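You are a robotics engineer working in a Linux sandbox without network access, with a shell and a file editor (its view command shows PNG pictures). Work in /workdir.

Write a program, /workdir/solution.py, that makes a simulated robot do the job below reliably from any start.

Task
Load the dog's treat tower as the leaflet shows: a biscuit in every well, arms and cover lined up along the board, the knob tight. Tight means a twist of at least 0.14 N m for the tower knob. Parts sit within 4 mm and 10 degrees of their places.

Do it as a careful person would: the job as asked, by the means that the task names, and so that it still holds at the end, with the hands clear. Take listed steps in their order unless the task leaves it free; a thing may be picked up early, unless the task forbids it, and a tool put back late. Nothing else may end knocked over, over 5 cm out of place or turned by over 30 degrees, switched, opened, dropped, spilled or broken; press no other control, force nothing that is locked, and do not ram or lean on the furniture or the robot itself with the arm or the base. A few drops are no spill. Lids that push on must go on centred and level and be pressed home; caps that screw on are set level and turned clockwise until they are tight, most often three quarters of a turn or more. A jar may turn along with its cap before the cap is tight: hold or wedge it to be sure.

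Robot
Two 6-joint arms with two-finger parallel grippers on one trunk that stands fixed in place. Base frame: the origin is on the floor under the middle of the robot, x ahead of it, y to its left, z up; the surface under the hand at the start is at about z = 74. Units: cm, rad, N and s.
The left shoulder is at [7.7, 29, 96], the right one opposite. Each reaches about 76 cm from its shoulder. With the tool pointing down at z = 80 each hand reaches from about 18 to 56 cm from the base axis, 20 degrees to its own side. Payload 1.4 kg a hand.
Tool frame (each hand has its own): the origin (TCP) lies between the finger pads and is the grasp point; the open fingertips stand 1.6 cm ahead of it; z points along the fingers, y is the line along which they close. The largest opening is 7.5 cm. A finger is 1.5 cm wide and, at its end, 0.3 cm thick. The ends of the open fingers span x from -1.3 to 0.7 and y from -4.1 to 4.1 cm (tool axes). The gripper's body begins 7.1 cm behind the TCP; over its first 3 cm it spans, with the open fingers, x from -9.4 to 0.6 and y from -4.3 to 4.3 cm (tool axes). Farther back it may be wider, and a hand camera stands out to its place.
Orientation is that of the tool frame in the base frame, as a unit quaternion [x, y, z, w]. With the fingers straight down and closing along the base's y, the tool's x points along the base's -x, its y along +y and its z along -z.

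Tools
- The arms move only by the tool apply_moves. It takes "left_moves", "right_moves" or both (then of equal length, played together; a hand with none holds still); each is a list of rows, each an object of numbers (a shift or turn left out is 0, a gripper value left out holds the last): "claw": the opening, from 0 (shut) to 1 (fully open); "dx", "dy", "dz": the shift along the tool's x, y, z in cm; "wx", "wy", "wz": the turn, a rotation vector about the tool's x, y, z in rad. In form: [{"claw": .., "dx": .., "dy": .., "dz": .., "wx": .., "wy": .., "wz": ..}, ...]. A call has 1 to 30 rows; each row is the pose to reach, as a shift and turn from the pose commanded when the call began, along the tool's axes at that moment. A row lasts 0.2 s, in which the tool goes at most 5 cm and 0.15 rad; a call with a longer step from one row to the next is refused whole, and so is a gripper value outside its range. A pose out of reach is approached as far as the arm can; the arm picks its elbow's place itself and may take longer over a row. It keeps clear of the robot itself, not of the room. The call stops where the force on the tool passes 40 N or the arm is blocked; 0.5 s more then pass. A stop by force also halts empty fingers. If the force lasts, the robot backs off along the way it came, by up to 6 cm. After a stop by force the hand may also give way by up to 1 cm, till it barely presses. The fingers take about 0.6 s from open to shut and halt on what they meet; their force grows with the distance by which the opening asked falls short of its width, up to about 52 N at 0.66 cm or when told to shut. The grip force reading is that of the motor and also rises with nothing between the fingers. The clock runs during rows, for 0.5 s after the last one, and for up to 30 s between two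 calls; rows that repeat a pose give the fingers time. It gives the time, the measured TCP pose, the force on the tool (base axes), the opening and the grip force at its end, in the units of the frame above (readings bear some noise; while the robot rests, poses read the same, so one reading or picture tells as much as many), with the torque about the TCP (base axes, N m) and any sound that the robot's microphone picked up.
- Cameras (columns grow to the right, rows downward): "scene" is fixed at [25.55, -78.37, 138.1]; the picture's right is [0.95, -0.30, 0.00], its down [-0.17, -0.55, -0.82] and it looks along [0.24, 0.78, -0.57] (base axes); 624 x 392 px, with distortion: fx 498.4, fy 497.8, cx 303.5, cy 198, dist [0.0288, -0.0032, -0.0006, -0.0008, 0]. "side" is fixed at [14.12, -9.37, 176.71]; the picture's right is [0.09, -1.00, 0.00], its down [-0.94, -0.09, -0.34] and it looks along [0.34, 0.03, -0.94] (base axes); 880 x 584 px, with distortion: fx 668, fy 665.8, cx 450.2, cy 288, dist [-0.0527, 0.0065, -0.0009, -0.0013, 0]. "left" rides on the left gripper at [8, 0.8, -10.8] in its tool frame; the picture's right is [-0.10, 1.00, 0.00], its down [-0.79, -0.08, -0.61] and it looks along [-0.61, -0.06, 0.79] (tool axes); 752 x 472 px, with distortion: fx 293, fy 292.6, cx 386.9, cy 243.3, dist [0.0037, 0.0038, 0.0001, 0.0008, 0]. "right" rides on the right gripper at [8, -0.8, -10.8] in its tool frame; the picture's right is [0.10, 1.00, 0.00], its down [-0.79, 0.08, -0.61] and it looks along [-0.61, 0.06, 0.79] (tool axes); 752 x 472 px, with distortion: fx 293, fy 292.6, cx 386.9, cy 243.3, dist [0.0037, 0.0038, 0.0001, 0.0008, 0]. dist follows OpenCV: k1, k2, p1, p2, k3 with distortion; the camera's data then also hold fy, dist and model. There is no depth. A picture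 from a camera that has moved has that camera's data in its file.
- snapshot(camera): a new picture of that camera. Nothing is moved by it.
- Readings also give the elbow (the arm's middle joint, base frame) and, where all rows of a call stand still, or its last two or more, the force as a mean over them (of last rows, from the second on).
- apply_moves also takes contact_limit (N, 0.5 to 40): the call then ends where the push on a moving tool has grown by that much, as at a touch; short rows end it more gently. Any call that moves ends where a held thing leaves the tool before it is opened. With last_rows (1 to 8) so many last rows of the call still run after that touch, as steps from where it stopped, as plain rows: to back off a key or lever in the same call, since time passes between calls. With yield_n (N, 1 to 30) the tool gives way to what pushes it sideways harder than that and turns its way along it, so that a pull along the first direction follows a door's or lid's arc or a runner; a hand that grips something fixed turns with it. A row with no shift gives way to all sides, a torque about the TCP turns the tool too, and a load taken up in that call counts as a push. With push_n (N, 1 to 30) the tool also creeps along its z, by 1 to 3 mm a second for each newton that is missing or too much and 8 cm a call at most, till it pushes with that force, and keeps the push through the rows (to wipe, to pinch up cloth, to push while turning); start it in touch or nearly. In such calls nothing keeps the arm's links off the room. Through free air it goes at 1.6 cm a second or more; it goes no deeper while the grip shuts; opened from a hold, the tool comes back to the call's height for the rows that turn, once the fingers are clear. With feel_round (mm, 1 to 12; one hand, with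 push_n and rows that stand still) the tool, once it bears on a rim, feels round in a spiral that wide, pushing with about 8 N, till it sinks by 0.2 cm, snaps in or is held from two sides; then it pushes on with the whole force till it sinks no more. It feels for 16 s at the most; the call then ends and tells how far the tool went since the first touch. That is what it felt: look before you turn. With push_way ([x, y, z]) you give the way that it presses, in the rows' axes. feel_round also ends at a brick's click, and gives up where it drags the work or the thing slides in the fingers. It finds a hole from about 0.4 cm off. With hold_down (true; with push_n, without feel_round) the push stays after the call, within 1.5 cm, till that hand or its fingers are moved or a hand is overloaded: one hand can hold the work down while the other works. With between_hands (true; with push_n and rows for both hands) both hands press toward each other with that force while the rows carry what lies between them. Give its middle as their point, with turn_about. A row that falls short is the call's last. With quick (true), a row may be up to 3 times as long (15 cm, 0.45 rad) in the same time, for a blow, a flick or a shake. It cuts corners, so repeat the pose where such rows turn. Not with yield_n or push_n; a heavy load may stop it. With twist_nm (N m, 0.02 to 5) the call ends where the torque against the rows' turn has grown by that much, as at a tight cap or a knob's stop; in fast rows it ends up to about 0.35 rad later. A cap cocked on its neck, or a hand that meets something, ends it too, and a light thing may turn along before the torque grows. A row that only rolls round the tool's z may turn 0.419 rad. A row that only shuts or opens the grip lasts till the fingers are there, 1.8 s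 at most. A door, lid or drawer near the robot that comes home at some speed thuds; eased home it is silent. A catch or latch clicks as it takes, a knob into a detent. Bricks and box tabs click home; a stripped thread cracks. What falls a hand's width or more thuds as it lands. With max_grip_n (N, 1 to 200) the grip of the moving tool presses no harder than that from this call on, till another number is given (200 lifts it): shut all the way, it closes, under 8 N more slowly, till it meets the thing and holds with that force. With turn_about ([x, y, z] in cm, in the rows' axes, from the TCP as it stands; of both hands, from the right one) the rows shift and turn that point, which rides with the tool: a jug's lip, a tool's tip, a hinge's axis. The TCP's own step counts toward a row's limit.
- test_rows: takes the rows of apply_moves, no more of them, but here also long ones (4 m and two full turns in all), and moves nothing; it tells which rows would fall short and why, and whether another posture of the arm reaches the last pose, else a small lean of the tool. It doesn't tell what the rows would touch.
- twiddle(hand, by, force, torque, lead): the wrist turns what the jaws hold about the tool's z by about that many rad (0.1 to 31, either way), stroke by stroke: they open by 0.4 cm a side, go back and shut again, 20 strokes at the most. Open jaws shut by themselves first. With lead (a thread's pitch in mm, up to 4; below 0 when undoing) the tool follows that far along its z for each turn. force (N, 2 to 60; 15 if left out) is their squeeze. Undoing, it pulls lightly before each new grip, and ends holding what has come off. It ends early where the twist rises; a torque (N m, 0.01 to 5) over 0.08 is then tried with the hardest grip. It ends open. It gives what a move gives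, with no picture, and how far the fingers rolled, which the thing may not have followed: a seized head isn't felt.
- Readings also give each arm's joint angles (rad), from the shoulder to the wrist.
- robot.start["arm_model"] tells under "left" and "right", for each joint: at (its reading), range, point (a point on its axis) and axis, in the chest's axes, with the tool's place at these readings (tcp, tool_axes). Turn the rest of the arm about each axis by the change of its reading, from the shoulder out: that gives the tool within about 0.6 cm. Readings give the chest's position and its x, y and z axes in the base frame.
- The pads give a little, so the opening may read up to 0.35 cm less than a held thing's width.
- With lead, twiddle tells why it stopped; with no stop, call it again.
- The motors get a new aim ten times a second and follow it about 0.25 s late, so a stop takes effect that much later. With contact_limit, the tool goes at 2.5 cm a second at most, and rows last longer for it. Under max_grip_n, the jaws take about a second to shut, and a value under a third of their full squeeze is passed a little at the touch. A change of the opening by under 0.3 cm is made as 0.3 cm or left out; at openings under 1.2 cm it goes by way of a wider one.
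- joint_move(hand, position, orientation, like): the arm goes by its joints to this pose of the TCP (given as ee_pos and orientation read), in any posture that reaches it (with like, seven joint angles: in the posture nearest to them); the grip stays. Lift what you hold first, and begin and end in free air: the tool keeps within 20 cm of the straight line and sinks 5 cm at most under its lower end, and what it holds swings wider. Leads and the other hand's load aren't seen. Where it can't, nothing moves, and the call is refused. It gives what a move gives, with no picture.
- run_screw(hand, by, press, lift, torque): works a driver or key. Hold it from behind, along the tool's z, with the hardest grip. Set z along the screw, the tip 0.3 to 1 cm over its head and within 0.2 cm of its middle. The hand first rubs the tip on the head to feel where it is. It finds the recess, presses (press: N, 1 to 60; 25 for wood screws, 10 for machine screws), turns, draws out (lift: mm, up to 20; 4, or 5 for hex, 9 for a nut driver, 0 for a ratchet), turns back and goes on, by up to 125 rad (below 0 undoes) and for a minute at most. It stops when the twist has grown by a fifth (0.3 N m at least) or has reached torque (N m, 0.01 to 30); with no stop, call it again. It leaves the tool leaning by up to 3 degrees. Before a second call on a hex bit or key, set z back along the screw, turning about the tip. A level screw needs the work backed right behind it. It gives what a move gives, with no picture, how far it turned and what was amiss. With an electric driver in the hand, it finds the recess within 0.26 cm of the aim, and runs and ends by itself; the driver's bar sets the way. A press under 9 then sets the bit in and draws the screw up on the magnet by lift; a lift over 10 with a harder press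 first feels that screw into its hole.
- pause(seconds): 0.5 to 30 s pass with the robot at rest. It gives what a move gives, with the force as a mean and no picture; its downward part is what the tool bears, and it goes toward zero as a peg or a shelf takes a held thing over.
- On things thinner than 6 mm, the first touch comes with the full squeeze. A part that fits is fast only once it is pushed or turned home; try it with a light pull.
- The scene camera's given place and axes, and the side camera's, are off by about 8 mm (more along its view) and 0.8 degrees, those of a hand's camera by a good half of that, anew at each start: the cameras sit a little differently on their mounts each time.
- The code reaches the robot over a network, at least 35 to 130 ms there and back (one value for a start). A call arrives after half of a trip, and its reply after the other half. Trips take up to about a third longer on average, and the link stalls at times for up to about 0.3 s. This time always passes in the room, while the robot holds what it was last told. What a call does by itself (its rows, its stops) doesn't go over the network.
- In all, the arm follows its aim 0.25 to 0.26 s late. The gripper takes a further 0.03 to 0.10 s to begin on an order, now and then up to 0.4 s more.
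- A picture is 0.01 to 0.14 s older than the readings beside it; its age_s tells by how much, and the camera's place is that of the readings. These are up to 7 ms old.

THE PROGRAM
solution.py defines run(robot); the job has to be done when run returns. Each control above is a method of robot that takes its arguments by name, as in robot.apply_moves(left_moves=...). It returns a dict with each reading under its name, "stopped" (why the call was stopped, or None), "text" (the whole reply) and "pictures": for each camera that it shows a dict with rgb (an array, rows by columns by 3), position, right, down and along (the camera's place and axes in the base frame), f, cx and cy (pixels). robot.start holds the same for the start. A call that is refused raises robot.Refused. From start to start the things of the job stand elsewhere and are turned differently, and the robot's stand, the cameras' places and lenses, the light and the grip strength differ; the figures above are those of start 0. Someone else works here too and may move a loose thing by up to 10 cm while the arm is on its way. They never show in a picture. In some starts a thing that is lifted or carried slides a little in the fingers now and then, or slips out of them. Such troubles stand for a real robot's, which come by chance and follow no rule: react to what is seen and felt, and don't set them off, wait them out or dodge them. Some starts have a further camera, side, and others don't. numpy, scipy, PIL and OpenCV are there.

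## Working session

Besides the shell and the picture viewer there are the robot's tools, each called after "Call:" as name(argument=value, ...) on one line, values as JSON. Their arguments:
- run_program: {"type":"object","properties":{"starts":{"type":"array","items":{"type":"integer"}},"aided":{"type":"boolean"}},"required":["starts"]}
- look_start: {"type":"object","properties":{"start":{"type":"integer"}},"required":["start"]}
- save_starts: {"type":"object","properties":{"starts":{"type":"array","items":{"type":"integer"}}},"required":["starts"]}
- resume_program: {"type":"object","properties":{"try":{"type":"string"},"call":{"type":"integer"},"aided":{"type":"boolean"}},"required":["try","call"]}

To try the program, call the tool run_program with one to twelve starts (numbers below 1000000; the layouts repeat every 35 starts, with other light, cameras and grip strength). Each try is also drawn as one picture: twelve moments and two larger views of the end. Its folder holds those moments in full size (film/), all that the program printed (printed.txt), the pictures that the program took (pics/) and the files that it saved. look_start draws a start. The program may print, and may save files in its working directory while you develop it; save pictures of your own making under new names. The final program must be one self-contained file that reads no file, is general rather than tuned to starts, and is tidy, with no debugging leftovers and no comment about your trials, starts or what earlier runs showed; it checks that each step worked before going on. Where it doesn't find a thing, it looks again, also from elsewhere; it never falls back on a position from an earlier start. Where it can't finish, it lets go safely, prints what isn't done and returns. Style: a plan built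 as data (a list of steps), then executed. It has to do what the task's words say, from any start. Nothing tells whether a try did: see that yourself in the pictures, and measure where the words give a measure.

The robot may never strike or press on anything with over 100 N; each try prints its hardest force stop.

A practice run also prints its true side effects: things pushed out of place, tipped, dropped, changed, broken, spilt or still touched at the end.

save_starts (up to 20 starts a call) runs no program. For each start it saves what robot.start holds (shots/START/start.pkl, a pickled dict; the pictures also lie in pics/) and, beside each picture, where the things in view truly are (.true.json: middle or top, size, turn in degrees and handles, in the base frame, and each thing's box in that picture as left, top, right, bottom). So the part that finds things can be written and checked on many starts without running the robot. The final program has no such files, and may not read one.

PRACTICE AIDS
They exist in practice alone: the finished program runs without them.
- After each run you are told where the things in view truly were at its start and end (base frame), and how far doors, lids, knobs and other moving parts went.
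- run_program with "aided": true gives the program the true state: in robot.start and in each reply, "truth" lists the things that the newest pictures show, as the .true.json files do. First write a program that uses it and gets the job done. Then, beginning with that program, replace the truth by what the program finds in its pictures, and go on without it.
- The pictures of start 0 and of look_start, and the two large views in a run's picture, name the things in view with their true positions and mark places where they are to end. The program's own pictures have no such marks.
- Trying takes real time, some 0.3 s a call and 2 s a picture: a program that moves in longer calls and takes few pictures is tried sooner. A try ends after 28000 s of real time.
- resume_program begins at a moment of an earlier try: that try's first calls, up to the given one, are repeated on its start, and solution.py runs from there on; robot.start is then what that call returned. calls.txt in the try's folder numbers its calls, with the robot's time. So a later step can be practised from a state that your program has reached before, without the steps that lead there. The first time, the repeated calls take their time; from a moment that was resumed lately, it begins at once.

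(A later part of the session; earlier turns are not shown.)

Call:
run_program(starts=[135,136,137,138,139,140,141,142,143,144,156,169])

```text
start 135: the program ran to its end; ended at 1458 s after 815 calls; force stops 0; side effects: none; picture: runs/075_start135/film.png
truly, at the start (base frame, cm): treat tower board middle [58.0, -1.3, 80.4], turned 101.0 degrees; blue swivel arm middle [60.0, -22.3, 75.2], turned 3.0 degrees; dog biscuit middle [33.3, 0.0, 74.7], turned -30.0 degrees; dog biscuit middle [42.6, 14.8, 74.7], turned -75.0 degrees; yellow swivel arm middle [57.0, 34.2, 75.2], turned 167.0 degrees; dog biscuit middle [31.5, 20.0, 74.7], turned 28.0 degrees; dog biscuit middle [39.8, -2.3, 74.7], turned 133.0 degrees; green swivel arm middle [64.6, -34.8, 75.2], turned -27.0 degrees; dog biscuit middle [41.6, 6.4, 74.7], turned 9.0 degrees; dog biscuit middle [34.8, -14.5, 74.7], turned 130.0 degrees; white swivel cover middle [58.2, 19.6, 74.7], turned 6.0 degrees; tower knob middle [43.3, -21.0, 75.2], turned 64.0 degrees
truly, at the end (base frame, cm): treat tower board middle [58.1, -1.3, 80.4], turned 101.0 degrees; blue swivel arm middle [58.1, -1.3, 78.4], turned 101.0 degrees; dog biscuit middle [56.3, 5.4, 80.9], turned 26.0 degrees; dog biscuit middle [56.5, 5.4, 83.4], turned -36.0 degrees; yellow swivel arm middle [58.1, -1.3, 80.8], turned 102.0 degrees; dog biscuit middle [56.7, 5.4, 78.5], turned 40.0 degrees; dog biscuit middle [59.4, -7.8, 83.4], turned 75.0 degrees; green swivel arm middle [58.2, -1.3, 83.2], turned 102.0 degrees; dog biscuit middle [59.5, -8.2, 80.9], turned -32.0 degrees; dog biscuit middle [59.2, -8.0, 78.5], turned 110.0 degrees; white swivel cover middle [58.1, -1.3, 85.1], turned -78.0 degrees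; tower knob middle [58.1, -1.3, 87.1], turned 75.0 degrees; scrap tray middle [53.0, -52.2, 75.1], turned -90.0 degrees; thumb nut middle [53.5, -70.0, 86.0], turned -90.0 degrees; stove fan head middle [51.7, -70.0, 83.0], turned -90.0 degrees
yellow arm onto the post: the yellow arm has been moved
The treat tower is loaded.

start 136: the program ran to its end; ended at 1393 s after 794 calls; force stops 0; side effects: none; picture: runs/075_start136/film.png
truly, at the start (base frame, cm): treat tower board middle [55.8, 3.7, 80.4], turned -111.0 degrees; blue swivel arm middle [37.3, -21.7, 75.2], turned -173.0 degrees; dog biscuit middle [50.0, 25.0, 74.7], turned 4.0 degrees; dog biscuit middle [36.7, 16.1, 74.7], turned 101.0 degrees; yellow swivel arm middle [72.6, 38.2, 75.2], turned 130.0 degrees; dog biscuit middle [29.8, -2.5, 74.7], turned -158.0 degrees; dog biscuit middle [33.5, 30.2, 74.7], turned -158.0 degrees; green swivel arm middle [44.0, -32.7, 75.2], turned 173.0 degrees; dog biscuit middle [43.9, 25.3, 74.7], turned 155.0 degrees; dog biscuit middle [55.6, -19.0, 74.7], turned 99.0 degrees; white swivel cover middle [49.8, 41.2, 74.7], turned 75.0 degrees; tower knob middle [36.4, -4.7, 75.2], turned -62.0 degrees
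truly, at the end (base frame, cm): treat tower board middle [55.7, 3.7, 80.4], turned -111.0 degrees; blue swivel arm middle [55.7, 3.7, 78.4], turned -110.0 degrees; dog biscuit middle [58.3, 9.9, 80.9], turned -67.0 degrees; dog biscuit middle [57.9, 10.0, 78.5], turned 32.0 degrees; yellow swivel arm middle [55.7, 3.6, 80.8], turned 68.0 degrees; dog biscuit middle [53.0, -2.4, 80.9], turned -65.0 degrees; dog biscuit middle [53.1, -2.7, 83.4], turned 86.0 degrees; green swivel arm middle [55.7, 3.7, 83.2], turned -112.0 degrees; dog biscuit middle [58.2, 9.8, 83.4], turned 83.0 degrees; dog biscuit middle [53.3, -3.0, 78.5], turned 167.0 degrees; white swivel cover middle [55.7, 3.6, 85.1], turned -112.0 degrees; tower knob middle [55.7, 3.7, 87.1], turned -140.0 degrees; scrap tray middle [48.0, -47.2, 75.1], turned -90.0 degrees; thumb nut middle [48.5, -65.0, 86.0], turned -90.0 degrees; stove fan head middle [46.7, -65.0, 83.0], turned -90.0 degrees; new module middle [48.5, -65.0, 80.5], turned -90.0 degrees
The treat tower is loaded.

start 137: the program ran to its end; ended at 1350 s after 795 calls; force stops 0; side effects: none; picture: runs/075_start137/film.png
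truly, at the start (base frame, cm): treat tower board middle [55.9, -16.0, 80.4], turned -90.0 degrees; blue swivel arm middle [61.1, -38.5, 75.2], turned -8.0 degrees; dog biscuit middle [47.8, 11.8, 74.7], turned 45.0 degrees; dog biscuit middle [30.5, -29.9, 74.7], turned 142.0 degrees; yellow swivel arm middle [48.9, 24.0, 75.2], turned 168.0 degrees; dog biscuit middle [32.9, -20.3, 74.7], turned 5.0 degrees; dog biscuit middle [44.7, -40.2, 74.7], turned -146.0 degrees; green swivel arm middle [47.7, -52.0, 75.2], turned 27.0 degrees; dog biscuit middle [38.6, -7.3, 74.7], turned -122.0 degrees; dog biscuit middle [39.0, -35.2, 74.7], turned -71.0 degrees; white swivel cover middle [57.7, 4.7, 74.7], turned 2.0 degrees; tower knob middle [38.7, -18.2, 75.2], turned 2.0 degrees
truly, at the end (base frame, cm): treat tower board middle [55.9, -16.0, 80.4], turned -90.0 degrees; blue swivel arm middle [55.9, -16.0, 78.4], turned 91.0 degrees; dog biscuit middle [55.7, -9.2, 78.5], turned -9.0 degrees; dog biscuit middle [56.0, -22.8, 78.5], turned 83.0 degrees; yellow swivel arm middle [55.9, -16.0, 80.8], turned -89.0 degrees; dog biscuit middle [55.8, -22.8, 80.9], turned -74.0 degrees; dog biscuit middle [55.8, -9.3, 80.9], turned 174.0 degrees; green swivel arm middle [55.9, -16.0, 83.2], turned 89.0 degrees; dog biscuit middle [56.0, -9.3, 83.4], turned -154.0 degrees; dog biscuit middle [55.9, -22.9, 83.4], turned -133.0 degrees; white swivel cover middle [55.9, -16.0, 85.1], turned 89.0 degrees; tower knob middle [55.9, -16.0, 87.1], turned -49.0 degrees; scrap tray middle [48.0, -67.2, 75.1], turned -90.0 degrees
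The treat tower is loaded.

start 138: the program ran to its end; ended at 1404 s after 805 calls; force stops 0; side effects: none; picture: runs/075_start138/film.png
truly, at the start (base frame, cm): treat tower board middle [59.5, -6.3, 80.4], turned -94.0 degrees; blue swivel arm middle [60.8, -26.7, 75.2], turned -2.0 degrees; dog biscuit middle [40.8, 15.3, 74.7], turned 77.0 degrees; dog biscuit middle [53.2, 22.1, 74.7], turned -40.0 degrees; yellow swivel arm middle [60.3, 33.5, 75.2], turned -12.0 degrees; dog biscuit middle [45.6, -30.5, 74.7], turned 34.0 degrees; dog biscuit middle [39.5, -1.5, 74.7], turned 11.0 degrees; green swivel arm middle [63.3, -36.1, 75.2], turned 175.0 degrees; dog biscuit middle [44.9, -23.7, 74.7], turned 124.0 degrees; dog biscuit middle [40.6, -8.2, 74.7], turned 112.0 degrees; white swivel cover middle [56.9, 13.0, 74.7], turned 0.0 degrees; tower knob middle [31.1, -22.6, 75.2], turned -127.0 degrees
truly, at the end (base frame, cm): treat tower board middle [59.5, -6.3, 80.4], turned -95.0 degrees; blue swivel arm middle [59.6, -6.3, 78.4], turned 86.0 degrees; dog biscuit middle [59.1, -13.1, 83.4], turned 36.0 degrees; dog biscuit middle [60.1, 0.4, 78.5], turned 10.0 degrees; yellow swivel arm middle [59.6, -6.3, 80.8], turned -94.0 degrees; dog biscuit middle [59.2, -13.2, 80.9], turned 175.0 degrees; dog biscuit middle [60.1, 0.4, 83.4], turned 74.0 degrees; green swivel arm middle [59.6, -6.3, 83.2], turned -95.0 degrees; dog biscuit middle [59.1, -13.3, 78.5], turned 99.0 degrees; white swivel cover middle [59.6, -6.3, 85.1], turned -94.0 degrees; tower knob middle [59.5, -6.3, 87.1], turned -143.0 degrees; scrap tray middle [53.0, -57.2, 75.1], turned -90.0 degrees
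first biscuit into the blue arm: the biscuit has been moved
The treat tower is loaded.

start 139: the program ran to its end; ended at 1618 s after 951 calls; force stops 0; side effects: none; picture: runs/075_start139/film.png
truly, at the start (base frame, cm): treat tower board middle [62.1, 5.7, 80.4], turned -81.0 degrees; blue swivel arm middle [59.3, -15.9, 75.2], turned -2.0 degrees; dog biscuit middle [45.8, 6.6, 74.7], turned -172.0 degrees; dog biscuit middle [40.8, 30.9, 74.7], turned 96.0 degrees; yellow swivel arm middle [69.3, 41.5, 75.2], turned 30.0 degrees; dog biscuit middle [47.5, -5.9, 74.7], turned -55.0 degrees; dog biscuit middle [37.7, -5.7, 74.7], turned 136.0 degrees; green swivel arm middle [66.2, -30.6, 75.2], turned 22.0 degrees; dog biscuit middle [43.9, 17.2, 74.7], turned -12.0 degrees; dog biscuit middle [50.9, -23.4, 74.7], turned -39.0 degrees; white swivel cover middle [56.5, 26.8, 74.7], turned 0.0 degrees; tower knob middle [36.4, -17.6, 75.2], turned -162.0 degrees; scrap tray middle [53.0, -47.2, 75.1], turned -90.0 degrees; thumb nut middle [53.5, -65.0, 86.0], turned -90.0 degrees; stove fan head middle [51.7, -65.0, 83.0], turned -90.0 degrees; new module middle [53.5, -65.0, 80.5], turned -90.0 degrees
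truly, at the end (base frame, cm): treat tower board middle [62.0, 5.7, 80.4], turned -81.0 degrees; blue swivel arm middle [62.0, 5.7, 78.4], turned 99.0 degrees; dog biscuit middle [61.0, 12.3, 78.5], turned -40.0 degrees; yellow swivel arm middle [62.0, 5.7, 80.8], turned -80.0 degrees; dog biscuit middle [63.2, -1.0, 80.9], turned -131.0 degrees; dog biscuit middle [63.3, -1.2, 83.4], turned -135.0 degrees; green swivel arm middle [62.0, 5.7, 83.2], turned 99.0 degrees; dog biscuit middle [60.9, 12.5, 83.4], turned 42.0 degrees; dog biscuit middle [63.3, -0.8, 78.5], turned 50.0 degrees; white swivel cover middle [62.0, 5.7, 85.1], turned -80.0 degrees; tower knob middle [62.0, 5.7, 87.1], turned -100.0 degrees; scrap tray middle [53.0, -47.2, 75.1], turned -90.0 degrees; thumb nut middle [53.5, -65.0, 86.0], turned -90.0 degrees; stove fan head middle [51.7, -65.0, 83.0], turned -90.0 degrees; new module middle [53.5, -65.0, 80.5], turned -90.0 degrees; stove fan foot middle [53.5, -65.0, 80.1], turned -90.0 degrees
blue arm onto the post: the blue arm sticks on the post
knob tight: the parts had turned with the knob
The treat tower is loaded.

start 140: the program ran to its end; ended at 1534 s after 873 calls; force stops 0; side effects: none; picture: runs/075_start140/film.png
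truly, at the start (base frame, cm): treat tower board middle [62.0, -0.9, 80.4], turned -79.0 degrees; blue swivel arm middle [57.8, -21.2, 75.2], turned -3.0 degrees; dog biscuit middle [32.5, 5.8, 74.7], turned -61.0 degrees; dog biscuit middle [43.8, 10.2, 74.7], turned 168.0 degrees; yellow swivel arm middle [62.5, 29.1, 75.2], turned 2.0 degrees; dog biscuit middle [32.8, -4.4, 74.7], turned 62.0 degrees; dog biscuit middle [45.0, 3.1, 74.7], turned 107.0 degrees; green swivel arm middle [68.6, -33.4, 75.2], turned 166.0 degrees; dog biscuit middle [41.6, -15.1, 74.7], turned 24.0 degrees; dog biscuit middle [40.5, -6.5, 74.7], turned 153.0 degrees; white swivel cover middle [60.9, 20.9, 74.7], turned 1.0 degrees; tower knob middle [31.0, -13.3, 75.2], turned -70.0 degrees
truly, at the end (base frame, cm): treat tower board middle [62.1, -1.0, 80.4], turned -80.0 degrees; blue swivel arm middle [62.1, -1.0, 78.4], turned 99.0 degrees; dog biscuit middle [61.3, 5.7, 83.4], turned 18.0 degrees; dog biscuit middle [63.3, -7.6, 80.9], turned 177.0 degrees; yellow swivel arm middle [62.1, -1.0, 80.8], turned -80.0 degrees; dog biscuit middle [61.1, 5.7, 80.9], turned 148.0 degrees; dog biscuit middle [61.2, 5.7, 78.5], turned 56.0 degrees; green swivel arm middle [62.1, -1.0, 83.2], turned -82.0 degrees; dog biscuit middle [63.2, -7.8, 83.4], turned 42.0 degrees; dog biscuit middle [63.1, -7.8, 78.5], turned 163.0 degrees; white swivel cover middle [62.0, -1.0, 85.1], turned -80.0 degrees; tower knob middle [62.1, -1.0, 87.1], turned -131.0 degrees; scrap tray middle [53.0, -52.2, 75.1], turned -90.0 degrees; thumb nut middle [53.5, -70.0, 86.0], turned -90.0 degrees; stove fan head middle [51.7, -70.0, 83.0], turned -90.0 degrees
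The treat tower is loaded.

start 141: the program ran to its end; ended at 1494 s after 861 calls; force stops 0; side effects: none; picture: runs/075_start141/film.png
truly, at the start (base frame, cm): treat tower board middle [57.0, 5.7, 80.4], turned -84.0 degrees; blue swivel arm middle [52.8, -14.4, 75.2], turned -2.0 degrees; dog biscuit middle [53.0, 45.4, 74.7], turned -179.0 degrees; dog biscuit middle [32.5, 4.3, 74.7], turned 160.0 degrees; yellow swivel arm middle [55.0, 35.5, 75.2], turned 0.0 degrees; dog biscuit middle [42.0, 24.9, 74.7], turned 59.0 degrees; dog biscuit middle [31.3, -12.1, 74.7], turned -57.0 degrees; green swivel arm middle [57.3, -30.9, 75.2], turned 23.0 degrees; dog biscuit middle [24.8, 16.5, 74.7], turned -38.0 degrees; dog biscuit middle [38.0, 17.2, 74.7], turned -43.0 degrees; white swivel cover middle [56.0, 25.9, 74.7], turned -4.0 degrees; tower knob middle [36.3, -5.3, 75.2], turned 54.0 degrees
truly, at the end (base frame, cm): treat tower board middle [57.0, 5.6, 80.4], turned -84.0 degrees; blue swivel arm middle [57.0, 5.6, 78.4], turned 96.0 degrees; dog biscuit middle [57.5, -1.0, 83.4], turned 112.0 degrees; dog biscuit middle [56.3, 12.4, 80.9], turned -130.0 degrees; yellow swivel arm middle [57.0, 5.6, 80.8], turned -84.0 degrees; dog biscuit middle [57.6, -1.4, 80.9], turned -95.0 degrees; green swivel arm middle [57.0, 5.7, 83.2], turned 96.0 degrees; dog biscuit middle [57.7, -1.2, 78.5], turned -138.0 degrees; white swivel cover middle [57.0, 5.6, 85.1], turned -84.0 degrees; tower knob middle [57.0, 5.6, 87.1], turned -18.0 degrees; scrap tray middle [48.0, -47.2, 75.1], turned -90.0 degrees; thumb nut middle [48.5, -65.0, 86.0], turned -90.0 degrees; stove fan head middle [46.7, -65.0, 83.0], turned -90.0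 degrees; new module middle [48.5, -65.0, 80.5], turned -90.0 degrees; stove fan foot middle [48.5, -65.0, 80.1], turned -90.0 degrees
first biscuit into the yellow arm: the biscuit has been moved
knob tight: the parts had turned with the knob
The treat tower is loaded.

start 142: the program ran to its end; ended at 1542 s after 890 calls; force stops 0; side effects: none; picture: runs/075_start142/film.png
truly, at the start (base frame, cm): treat tower board middle [59.6, -14.7, 80.4], turned 89.0 degrees; blue swivel arm middle [56.3, -36.1, 75.2], turned -9.0 degrees; dog biscuit middle [35.3, -2.2, 74.7], turned -146.0 degrees; dog biscuit middle [37.6, -8.0, 74.7], turned 109.0 degrees; yellow swivel arm middle [68.7, 20.4, 75.2], turned 10.0 degrees; dog biscuit middle [42.7, -35.2, 74.7], turned 23.0 degrees; dog biscuit middle [44.8, -12.5, 74.7], turned 173.0 degrees; green swivel arm middle [43.6, -48.9, 75.2], turned 178.0 degrees; dog biscuit middle [42.7, -27.9, 74.7], turned -142.0 degrees; dog biscuit middle [41.4, 14.5, 74.7], turned -58.0 degrees; white swivel cover middle [56.8, 8.4, 74.7], turned -15.0 degrees; tower knob middle [70.1, -40.1, 75.2], turned -5.0 degrees
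truly, at the end (base frame, cm): treat tower board middle [59.5, -14.6, 80.4], turned 88.0 degrees; blue swivel arm middle [59.5, -14.5, 78.4], turned 88.0 degrees; dog biscuit middle [60.0, -7.8, 80.9], turned -158.0 degrees; dog biscuit middle [59.7, -7.8, 83.4], turned 98.0 degrees; yellow swivel arm middle [59.5, -14.6, 80.8], turned 88.0 degrees; dog biscuit middle [59.5, -21.4, 83.4], turned -19.0 degrees; dog biscuit middle [59.8, -7.8, 78.5], turned 152.0 degrees; green swivel arm middle [59.5, -14.6, 83.2], turned -91.0 degrees; dog biscuit middle [59.4, -21.3, 78.5], turned -143.0 degrees; dog biscuit middle [59.5, -21.4, 80.9], turned -80.0 degrees; white swivel cover middle [59.5, -14.6, 85.1], turned -93.0 degrees; tower knob middle [59.5, -14.6, 87.1], turned -23.0 degrees; scrap tray middle [48.0, -67.2, 75.1], turned -90.0 degrees
The treat tower is loaded.

start 143: the program ran to its end; ended at 1450 s after 831 calls; force stops 0; side effects: none; picture: runs/075_start143/film.png
truly, at the start (base frame, cm): treat tower board middle [58.5, -4.3, 80.4], turned -100.0 degrees; blue swivel arm middle [58.3, -25.0, 75.2], turned 2.0 degrees; dog biscuit middle [76.2, 22.8, 74.7], turned -18.0 degrees; dog biscuit middle [41.1, 5.9, 74.7], turned 98.0 degrees; yellow swivel arm middle [36.4, 19.2, 75.2], turned 115.0 degrees; dog biscuit middle [42.7, -26.5, 74.7], turned -14.0 degrees; dog biscuit middle [38.5, -2.4, 74.7], turned -179.0 degrees; green swivel arm middle [63.8, -40.3, 75.2], turned 13.0 degrees; dog biscuit middle [26.2, -19.0, 74.7], turned -179.0 degrees; dog biscuit middle [38.7, -11.6, 74.7], turned -149.0 degrees; white swivel cover middle [59.8, 17.9, 74.7], turned 2.0 degrees; tower knob middle [41.4, -19.9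, 75.2], turned -97.0 degrees; scrap tray middle [48.0, -57.2, 75.1], turned -90.0 degrees; thumb nut middle [48.5, -75.0, 86.0], turned -90.0 degrees; stove fan head middle [46.7, -75.0, 83.0], turned -90.0 degrees; new module middle [48.5, -75.0, 80.5], turned -90.0 degrees
truly, at the end (base frame, cm): treat tower board middle [58.5, -4.3, 80.4], turned -100.0 degrees; blue swivel arm middle [58.5, -4.4, 78.4], turned 79.0 degrees; dog biscuit middle [60.0, 2.2, 83.4], turned -89.0 degrees; dog biscuit middle [57.4, -11.1, 80.9], turned 68.0 degrees; yellow swivel arm middle [58.5, -4.3, 80.8], turned 80.0 degrees; dog biscuit middle [57.2, -11.3, 78.5], turned 65.0 degrees; dog biscuit middle [59.6, 2.2, 80.9], turned 141.0 degrees; green swivel arm middle [58.5, -4.3, 83.2], turned 80.0 degrees; dog biscuit middle [57.2, -11.1, 83.4], turned 62.0 degrees; dog biscuit middle [59.7, 2.4, 78.5], turned 171.0 degrees; white swivel cover middle [58.5, -4.3, 85.1], turned -100.0 degrees; tower knob middle [58.5, -4.3, 87.1], turned -106.0 degrees; scrap tray middle [48.0, -57.2, 75.1], turned -90.0 degrees
The treat tower is loaded.

start 144: the program ran to its end; ended at 1480 s after 833 calls; force stops 0; side effects: none; picture: runs/075_start144/film.png
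truly, at the start (base frame, cm): treat tower board middle [55.4, -1.2, 80.4], turned -89.0 degrees; blue swivel arm middle [56.9, -22.4, 75.2], turned -10.0 degrees; dog biscuit middle [32.4, 7.3, 74.7], turned 15.0 degrees; dog biscuit middle [35.7, 0.0, 74.7], turned -93.0 degrees; yellow swivel arm middle [48.8, 36.0, 75.2], turned -18.0 degrees; dog biscuit middle [38.7, 25.3, 74.7], turned 174.0 degrees; dog biscuit middle [29.8, 13.1, 74.7], turned 17.0 degrees; green swivel arm middle [54.7, -37.0, 75.2], turned 153.0 degrees; dog biscuit middle [39.6, -17.5, 74.7], turned 169.0 degrees; dog biscuit middle [30.5, -0.4, 74.7], turned -12.0 degrees; white swivel cover middle [54.3, 22.9, 74.7], turned 6.0 degrees; tower knob middle [40.9, -6.7, 75.2], turned -24.0 degrees
truly, at the end (base frame, cm): treat tower board middle [55.3, -1.3, 80.4], turned -89.0 degrees; blue swivel arm middle [55.3, -1.4, 78.4], turned 91.0 degrees; dog biscuit middle [55.2, 5.5, 83.4], turned 37.0 degrees; dog biscuit middle [55.3, -8.0, 83.4], turned 116.0 degrees; yellow swivel arm middle [55.3, -1.4, 80.8], turned -88.0 degrees; dog biscuit middle [55.2, 5.5, 78.5], turned 88.0 degrees; dog biscuit middle [55.6, -8.4, 80.9], turned -136.0 degrees; green swivel arm middle [55.4, -1.3, 83.2], turned -88.0 degrees; dog biscuit middle [55.4, -8.3, 78.5], turned 170.0 degrees; dog biscuit middle [55.2, 5.4, 80.9], turned 46.0 degrees; white swivel cover middle [55.4, -1.3, 85.1], turned -88.0 degrees; tower knob middle [55.3, -1.3, 87.1], turned -11.0 degrees; scrap tray middle [48.0, -52.2, 75.1], turned -90.0 degrees; thumb nut middle [48.5, -70.0, 86.0], turned -90.0 degrees; stove fan head middle [46.7, -70.0, 83.0], turned -90.0 degrees
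first biscuit into the yellow arm: the biscuit has been moved
green arm onto the post: stopped in row 6 (right hand): the held thing left the tool; the commanded pose is now the measured one
knob tight: the parts had turned with the knob
The treat tower is loaded.

start 156: the program ran to its end; ended at 1504 s after 831 calls; force stops 0; side effects: none; picture: runs/075_start156/film.png
truly, at the start (base frame, cm): treat tower board middle [61.8, -11.1, 80.4], turned -88.0 degrees; blue swivel arm middle [59.9, -31.5, 75.2], turned 1.0 degrees; dog biscuit middle [37.2, -25.7, 74.7], turned -161.0 degrees; dog biscuit middle [33.2, 2.9, 74.7], turned -139.0 degrees; yellow swivel arm middle [53.4, 29.3, 75.2], turned 101.0 degrees; dog biscuit middle [40.9, 4.1, 74.7], turned -61.0 degrees; dog biscuit middle [41.9, -4.7, 74.7], turned 6.0 degrees; green swivel arm middle [48.8, -44.5, 75.2], turned 18.0 degrees; dog biscuit middle [46.7, -13.0, 74.7], turned 104.0 degrees; dog biscuit middle [44.8, -22.4, 74.7], turned -144.0 degrees; white swivel cover middle [58.7, 12.5, 74.7], turned 0.0 degrees; tower knob middle [28.7, -7.9, 75.2], turned -131.0 degrees
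truly, at the end (base frame, cm): treat tower board middle [61.6, -11.2, 80.4], turned -90.0 degrees; blue swivel arm middle [61.7, -11.2, 78.4], turned 91.0 degrees; dog biscuit middle [61.9, -17.9, 78.5], turned -160.0 degrees; dog biscuit middle [61.5, -17.8, 83.4], turned 160.0 degrees; yellow swivel arm middle [61.6, -11.2, 80.8], turned -90.0 degrees; dog biscuit middle [61.6, -4.4, 80.9], turned -40.0 degrees; dog biscuit middle [61.6, -4.4, 83.4], turned -38.0 degrees; green swivel arm middle [61.6, -11.2, 83.2], turned 90.0 degrees; dog biscuit middle [61.6, -18.0, 80.9], turned 82.0 degrees; dog biscuit middle [61.3, -4.3, 78.5], turned -143.0 degrees; white swivel cover middle [61.6, -11.2, 85.1], turned -91.0 degrees; tower knob middle [61.6, -11.2, 87.1], turned 151.0 degrees; scrap tray middle [53.0, -62.2, 75.1], turned -90.0 degrees
The treat tower is loaded.

start 169: the program ran to its end; ended at 1443 s after 828 calls; force stops 0; side effects: none; picture: runs/075_start169/film.png
truly, at the start (base frame, cm): treat tower board middle [51.2, -8.6, 80.4], turned -94.0 degrees; blue swivel arm middle [60.4, -29.0, 75.2], turned -176.0 degrees; dog biscuit middle [36.9, 1.5, 74.7], turned -128.0 degrees; dog biscuit middle [31.6, -11.5, 74.7], turned 103.0 degrees; yellow swivel arm middle [57.9, 29.6, 75.2], turned -152.0 degrees; dog biscuit middle [37.5, -9.1, 74.7], turned 44.0 degrees; dog biscuit middle [36.1, -39.9, 74.7], turned 153.0 degrees; green swivel arm middle [63.8, -43.8, 75.2], turned -20.0 degrees; dog biscuit middle [43.1, -26.8, 74.7], turned 117.0 degrees; dog biscuit middle [30.6, -27.4, 74.7], turned 60.0 degrees; white swivel cover middle [54.2, 11.5, 74.7], turned 3.0 degrees; tower knob middle [43.0, -33.2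, 75.2], turned 173.0 degrees; scrap tray middle [48.0, -62.2, 75.1], turned -90.0 degrees
truly, at the end (base frame, cm): treat tower board middle [51.2, -8.6, 80.4], turned -94.0 degrees; blue swivel arm middle [51.3, -8.6, 78.4], turned -95.0 degrees; dog biscuit middle [51.8, -1.9, 78.5], turned 150.0 degrees; dog biscuit middle [51.7, -1.7, 80.9], turned 140.0 degrees; yellow swivel arm middle [51.3, -8.6, 80.8], turned 85.0 degrees; dog biscuit middle [50.7, -15.3, 78.5], turned 130.0 degrees; dog biscuit middle [50.7, -15.5, 83.4], turned -121.0 degrees; green swivel arm middle [51.3, -8.6, 83.2], turned 85.0 degrees; dog biscuit middle [51.8, -2.0, 83.4], turned -157.0 degrees; dog biscuit middle [50.8, -15.4, 80.9], turned -23.0 degrees; white swivel cover middle [51.2, -8.6, 85.1], turned -96.0 degrees; tower knob middle [51.2, -8.6, 87.1], turned -117.0 degrees; scrap tray middle [48.0, -62.2, 75.1], turned -90.0 degrees
The treat tower is loaded.
```

```bash
cd /workdir; cat dev/wells.py dev/pic.py; cd dev && python3 wells.py 075_start138 075_start139 075_start141; ls ../runs/075_start139 ; head -30 ../runs/075_start139/calls.txt
```

```text
# for each run and arm colour: the hand picture that best shows both wells filled
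import sys,glob,cv2,numpy as np
sys.path.insert(0,'/workdir'); import solution as s
rows=[]
for run in sys.argv[1:]:
    fs=sorted(f for f in glob.glob('/workdir/runs/%s/pics/*.png'%run) if 'left' in f or 'right' in f)
    best={}
    cast={h:s.colour_cast(cv2.imread('/workdir/runs/%s/pics/000_%s.png'%(run,h))[...,::-1]) for h in('left','right')}
    for f in fs[12:]:
        im=cv2.imread(f); rgb=cv2.GaussianBlur((im[...,::-1]/(255*cast['left' if 'left' in f else 'right'])).astype(np.float32),(0,0),1)
        b=s.likeness(rgb,'biscuit')>0.4
        for c in('blue','yellow','green'):
            m=cv2.morphologyEx((s.likeness(rgb,c)>0.4).astype(np.uint8),cv2.MORPH_CLOSE,np.ones((3,3)))
            n,lab,st,cen=cv2.connectedComponentsWithStats(m)
            if n<2: continue
            k=1+st[1:,4].argmax(); hull=np.zeros_like(m); cs=cv2.findContours((lab==k).astype(np.uint8),cv2.RETR_EXTERNAL,1)[0]; cv2.drawContours(hull,cs,-1,1,-1)
            n2,l2,s2,c2=cv2.connectedComponentsWithStats((hull&b&(1-m)).astype(np.uint8))
            o=np.argsort(-s2[1:,4])+1
            if len(o)>1:
                far=[j for j in o[1:] if np.linalg.norm(c2[j]-c2[o[0]])>70]
                if far and s2[far[0],4]>best.get(c,(0,))[0]: best[c]=(s2[far[0],4],im,(c2[far[0]]+c2[o[0]])/2,f)
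    row=[]
    for c in('blue','yellow','green'):
        if c in best:
            _,im,ce,f=best[c]; t=cv2.getRectSubPix(im,(400,200),tuple(map(float,ce))); cv2.putText(t,run[-3:]+' '+f.split('/')[-1],(3,14),0,0.5,(255,255,255),1)
        else: t=np.zeros((200,400,3),np.uint8)
        row.append(t)
    rows.append(np.hstack(row))
cv2.imwrite('a.png',np.vstack(rows))
# pic.py RUN:CALL ... : montage of the pictures taken at these calls
import cv2,glob,sys,numpy as np
def g(run,n):
    d='/workdir/runs/'+run
    sn=[int(l.split()[0]) for l in open(d+'/calls.txt') if l.split()[-1]=='snapshot']
    fs=sorted((f for f in glob.glob(d+'/pics/*.png') if '/000_' not in f),key=lambda f:int(f.split('/')[-1].split('_')[0]))
    assert len(fs)==len(sn),(len(fs),len(sn))
    i=int(np.argmin(np.abs(np.array(sn)-n))); im=cv2.resize(cv2.imread(fs[i]),(564,354)); cv2.putText(im,'%s call %d %s'%(run[-3:],sn[i],fs[i].split('_')[-1]),(3,14),0,0.5,(255,255,255),1); return im
ims=[g(a.split(':')[0],int(a.split(':')[1])) for a in sys.argv[1:]]
ims+=[ims[0]*0]*(len(ims)%2)
cv2.imwrite('/workdir/dev/a.png',np.vstack([np.hstack(ims[i:i+2]) for i in range(0,len(ims),2)]))
calls.txt
film
film.png
pics
printed.txt
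solution.py
1 1.5 s apply_moves
2 2.3 s joint_move
3 4.8 s apply_moves
4 6.2 s apply_moves
5 7.0 s joint_move
6 9.5 s apply_moves
7 9.5 s snapshot
8 11.7 s apply_moves
9 11.8 s snapshot
10 14.2 s apply_moves
11 14.2 s snapshot
12 17.2 s apply_moves
13 17.3 s snapshot
14 20.1 s apply_moves
15 20.1 s snapshot
16 23.3 s apply_moves
17 23.4 s snapshot
18 25.6 s apply_moves
19 25.6 s snapshot
20 28.0 s apply_moves
21 28.1 s snapshot
22 31.1 s apply_moves
23 31.2 s snapshot
24 34.0 s apply_moves
25 34.1 s snapshot
26 69.2 s apply_moves
27 69.3 s snapshot
28 71.8 s apply_moves
29 71.8 s snapshot
30 73.3 s apply_moves
```

View /workdir/dev/a.png

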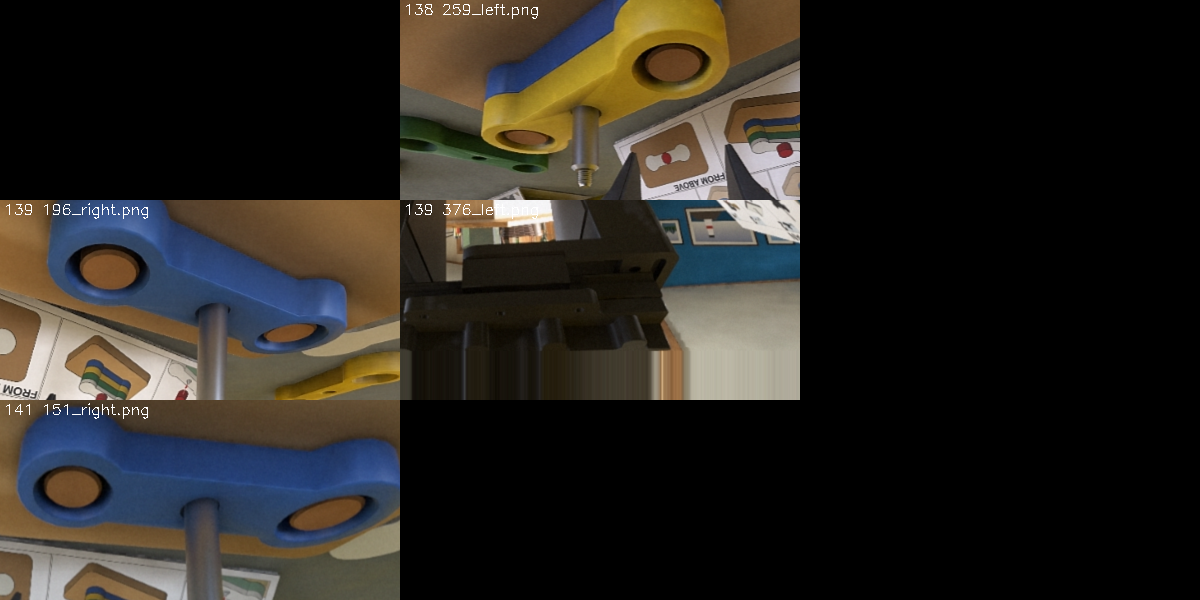

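```bash
cd /workdir/dev && python3 pic.py 075_start139:440 075_start139:490 075_start139:530 075_start141:520 075_start141:560 075_start141:590
```

```text
(no output)
```

View /workdir/dev/a.png

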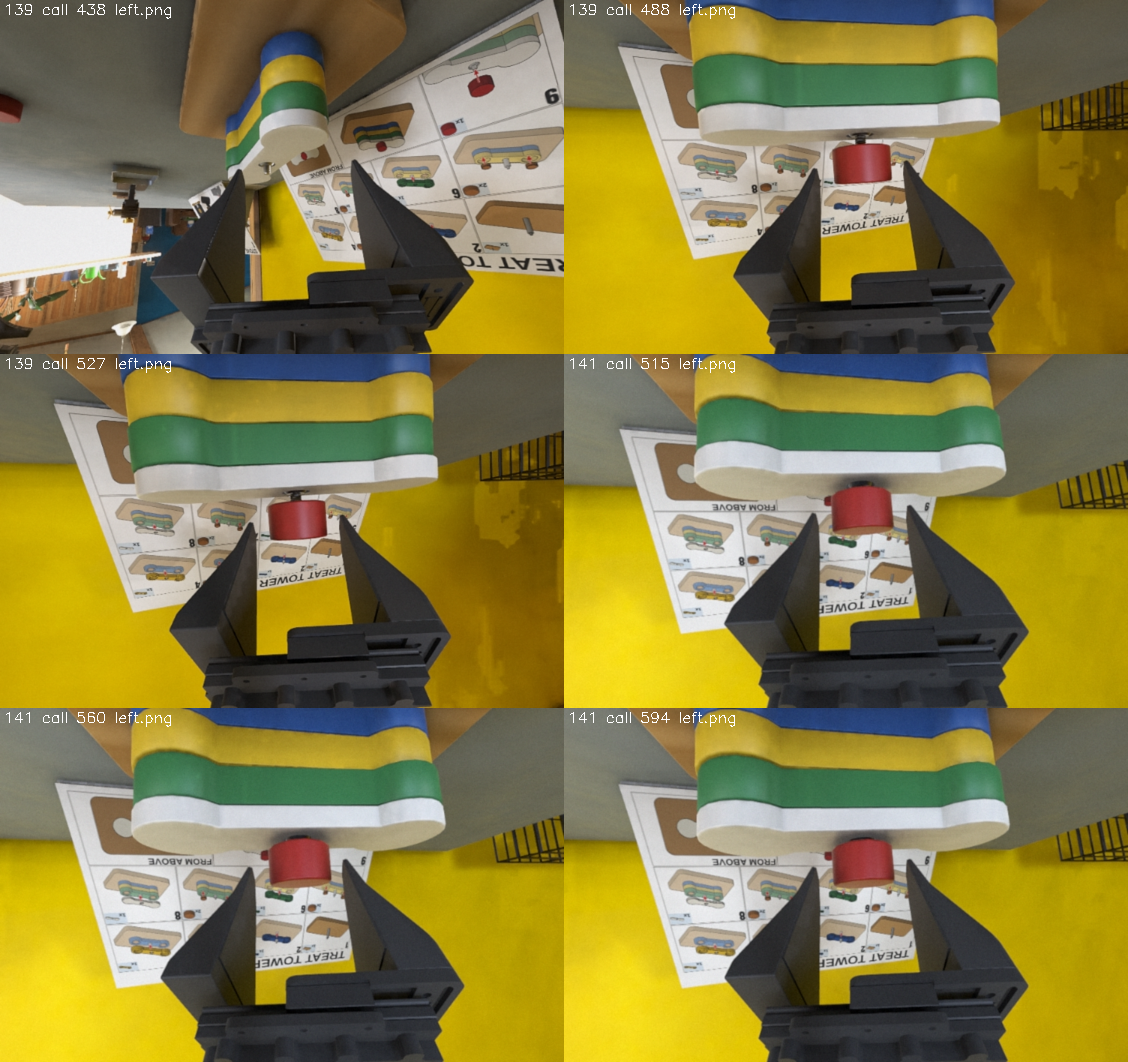

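```bash
cd /workdir/dev && python3 pic.py 075_start139:262 075_start139:285 075_start141:345 075_start141:365
```

```text
(no output)
```

View /workdir/dev/a.png

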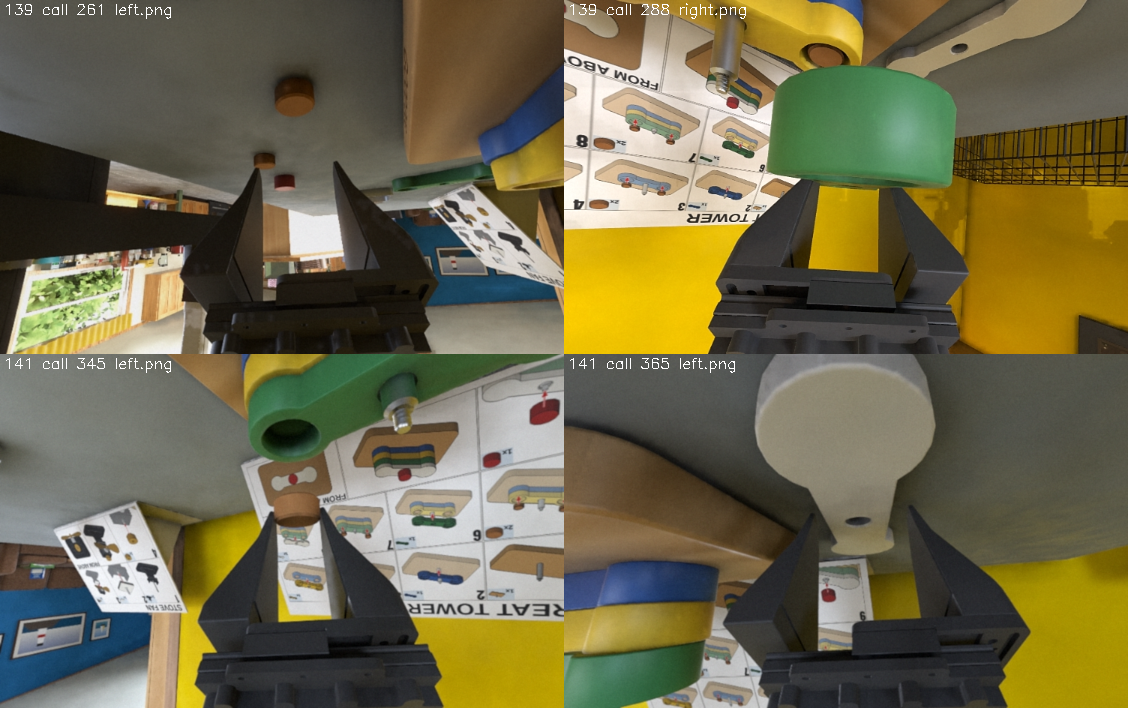

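```bash
cd /workdir/dev && awk '$NF=="snapshot" && $1>225 && $1<290{printf $1" "}' ../runs/075_start139/calls.txt; echo; awk '$NF=="snapshot" && $1>310 && $1<385{printf $1" "}' ../runs/075_start141/calls.txt; python3 pic.py 075_start139:250 075_start139:278 075_start141:330 075_start141:361
```

```text
229 231 240 245 251 254 261 263 269 271 273 276 279 281 288 
314 317 322 325 331 333 345 349 357 360 363 365 373 375 379 
```

View /workdir/dev/a.png

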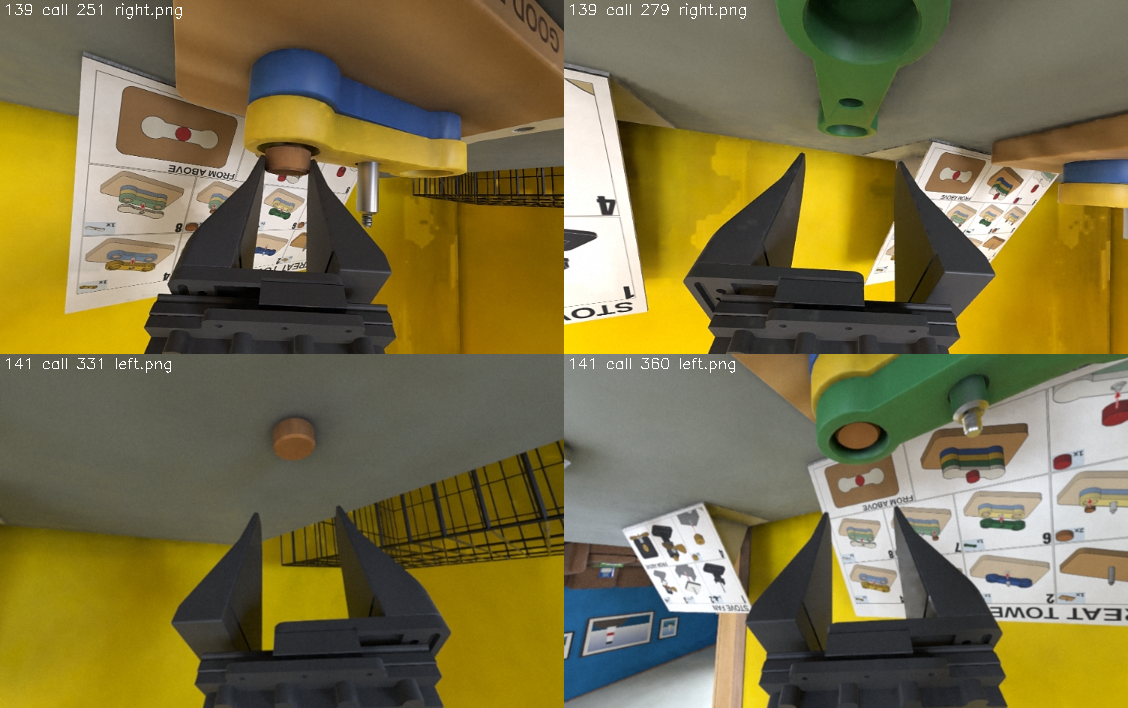

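```bash
cd /workdir/dev && awk '$NF=="snapshot" && $1>25 && $1<90{printf $1" "}' ../runs/075_start139/calls.txt; sed -n 40,75p ../runs/075_start139/calls.txt | tr '\n' ';'; python3 pic.py 075_start141:325 075_start139:276
```

```text
27 29 35 37 44 52 59 66 74 76 82 84 86 88 40 89.6 s apply_moves;41 91.0 s apply_moves;42 92.4 s apply_moves;43 93.8 s apply_moves;44 93.8 s snapshot;45 95.7 s apply_moves;46 97.1 s apply_moves;47 98.5 s apply_moves;48 99.8 s apply_moves;49 101.2 s apply_moves;50 102.6 s apply_moves;51 104.0 s apply_moves;52 104.0 s snapshot;53 105.5 s apply_moves;54 106.9 s apply_moves;55 108.2 s apply_moves;56 109.6 s apply_moves;57 111.0 s apply_moves;58 112.3 s apply_moves;59 112.4 s snapshot;60 114.0 s apply_moves;61 115.4 s apply_moves;62 116.8 s apply_moves;63 118.2 s apply_moves;64 119.5 s apply_moves;65 120.9 s apply_moves;66 121.0 s snapshot;67 122.6 s apply_moves;68 124.0 s apply_moves;69 125.4 s apply_moves;70 126.8 s apply_moves;71 128.1 s apply_moves;72 129.5 s apply_moves;73 130.9 s apply_moves;74 130.9 s snapshot;75 137.6 s apply_moves;
```

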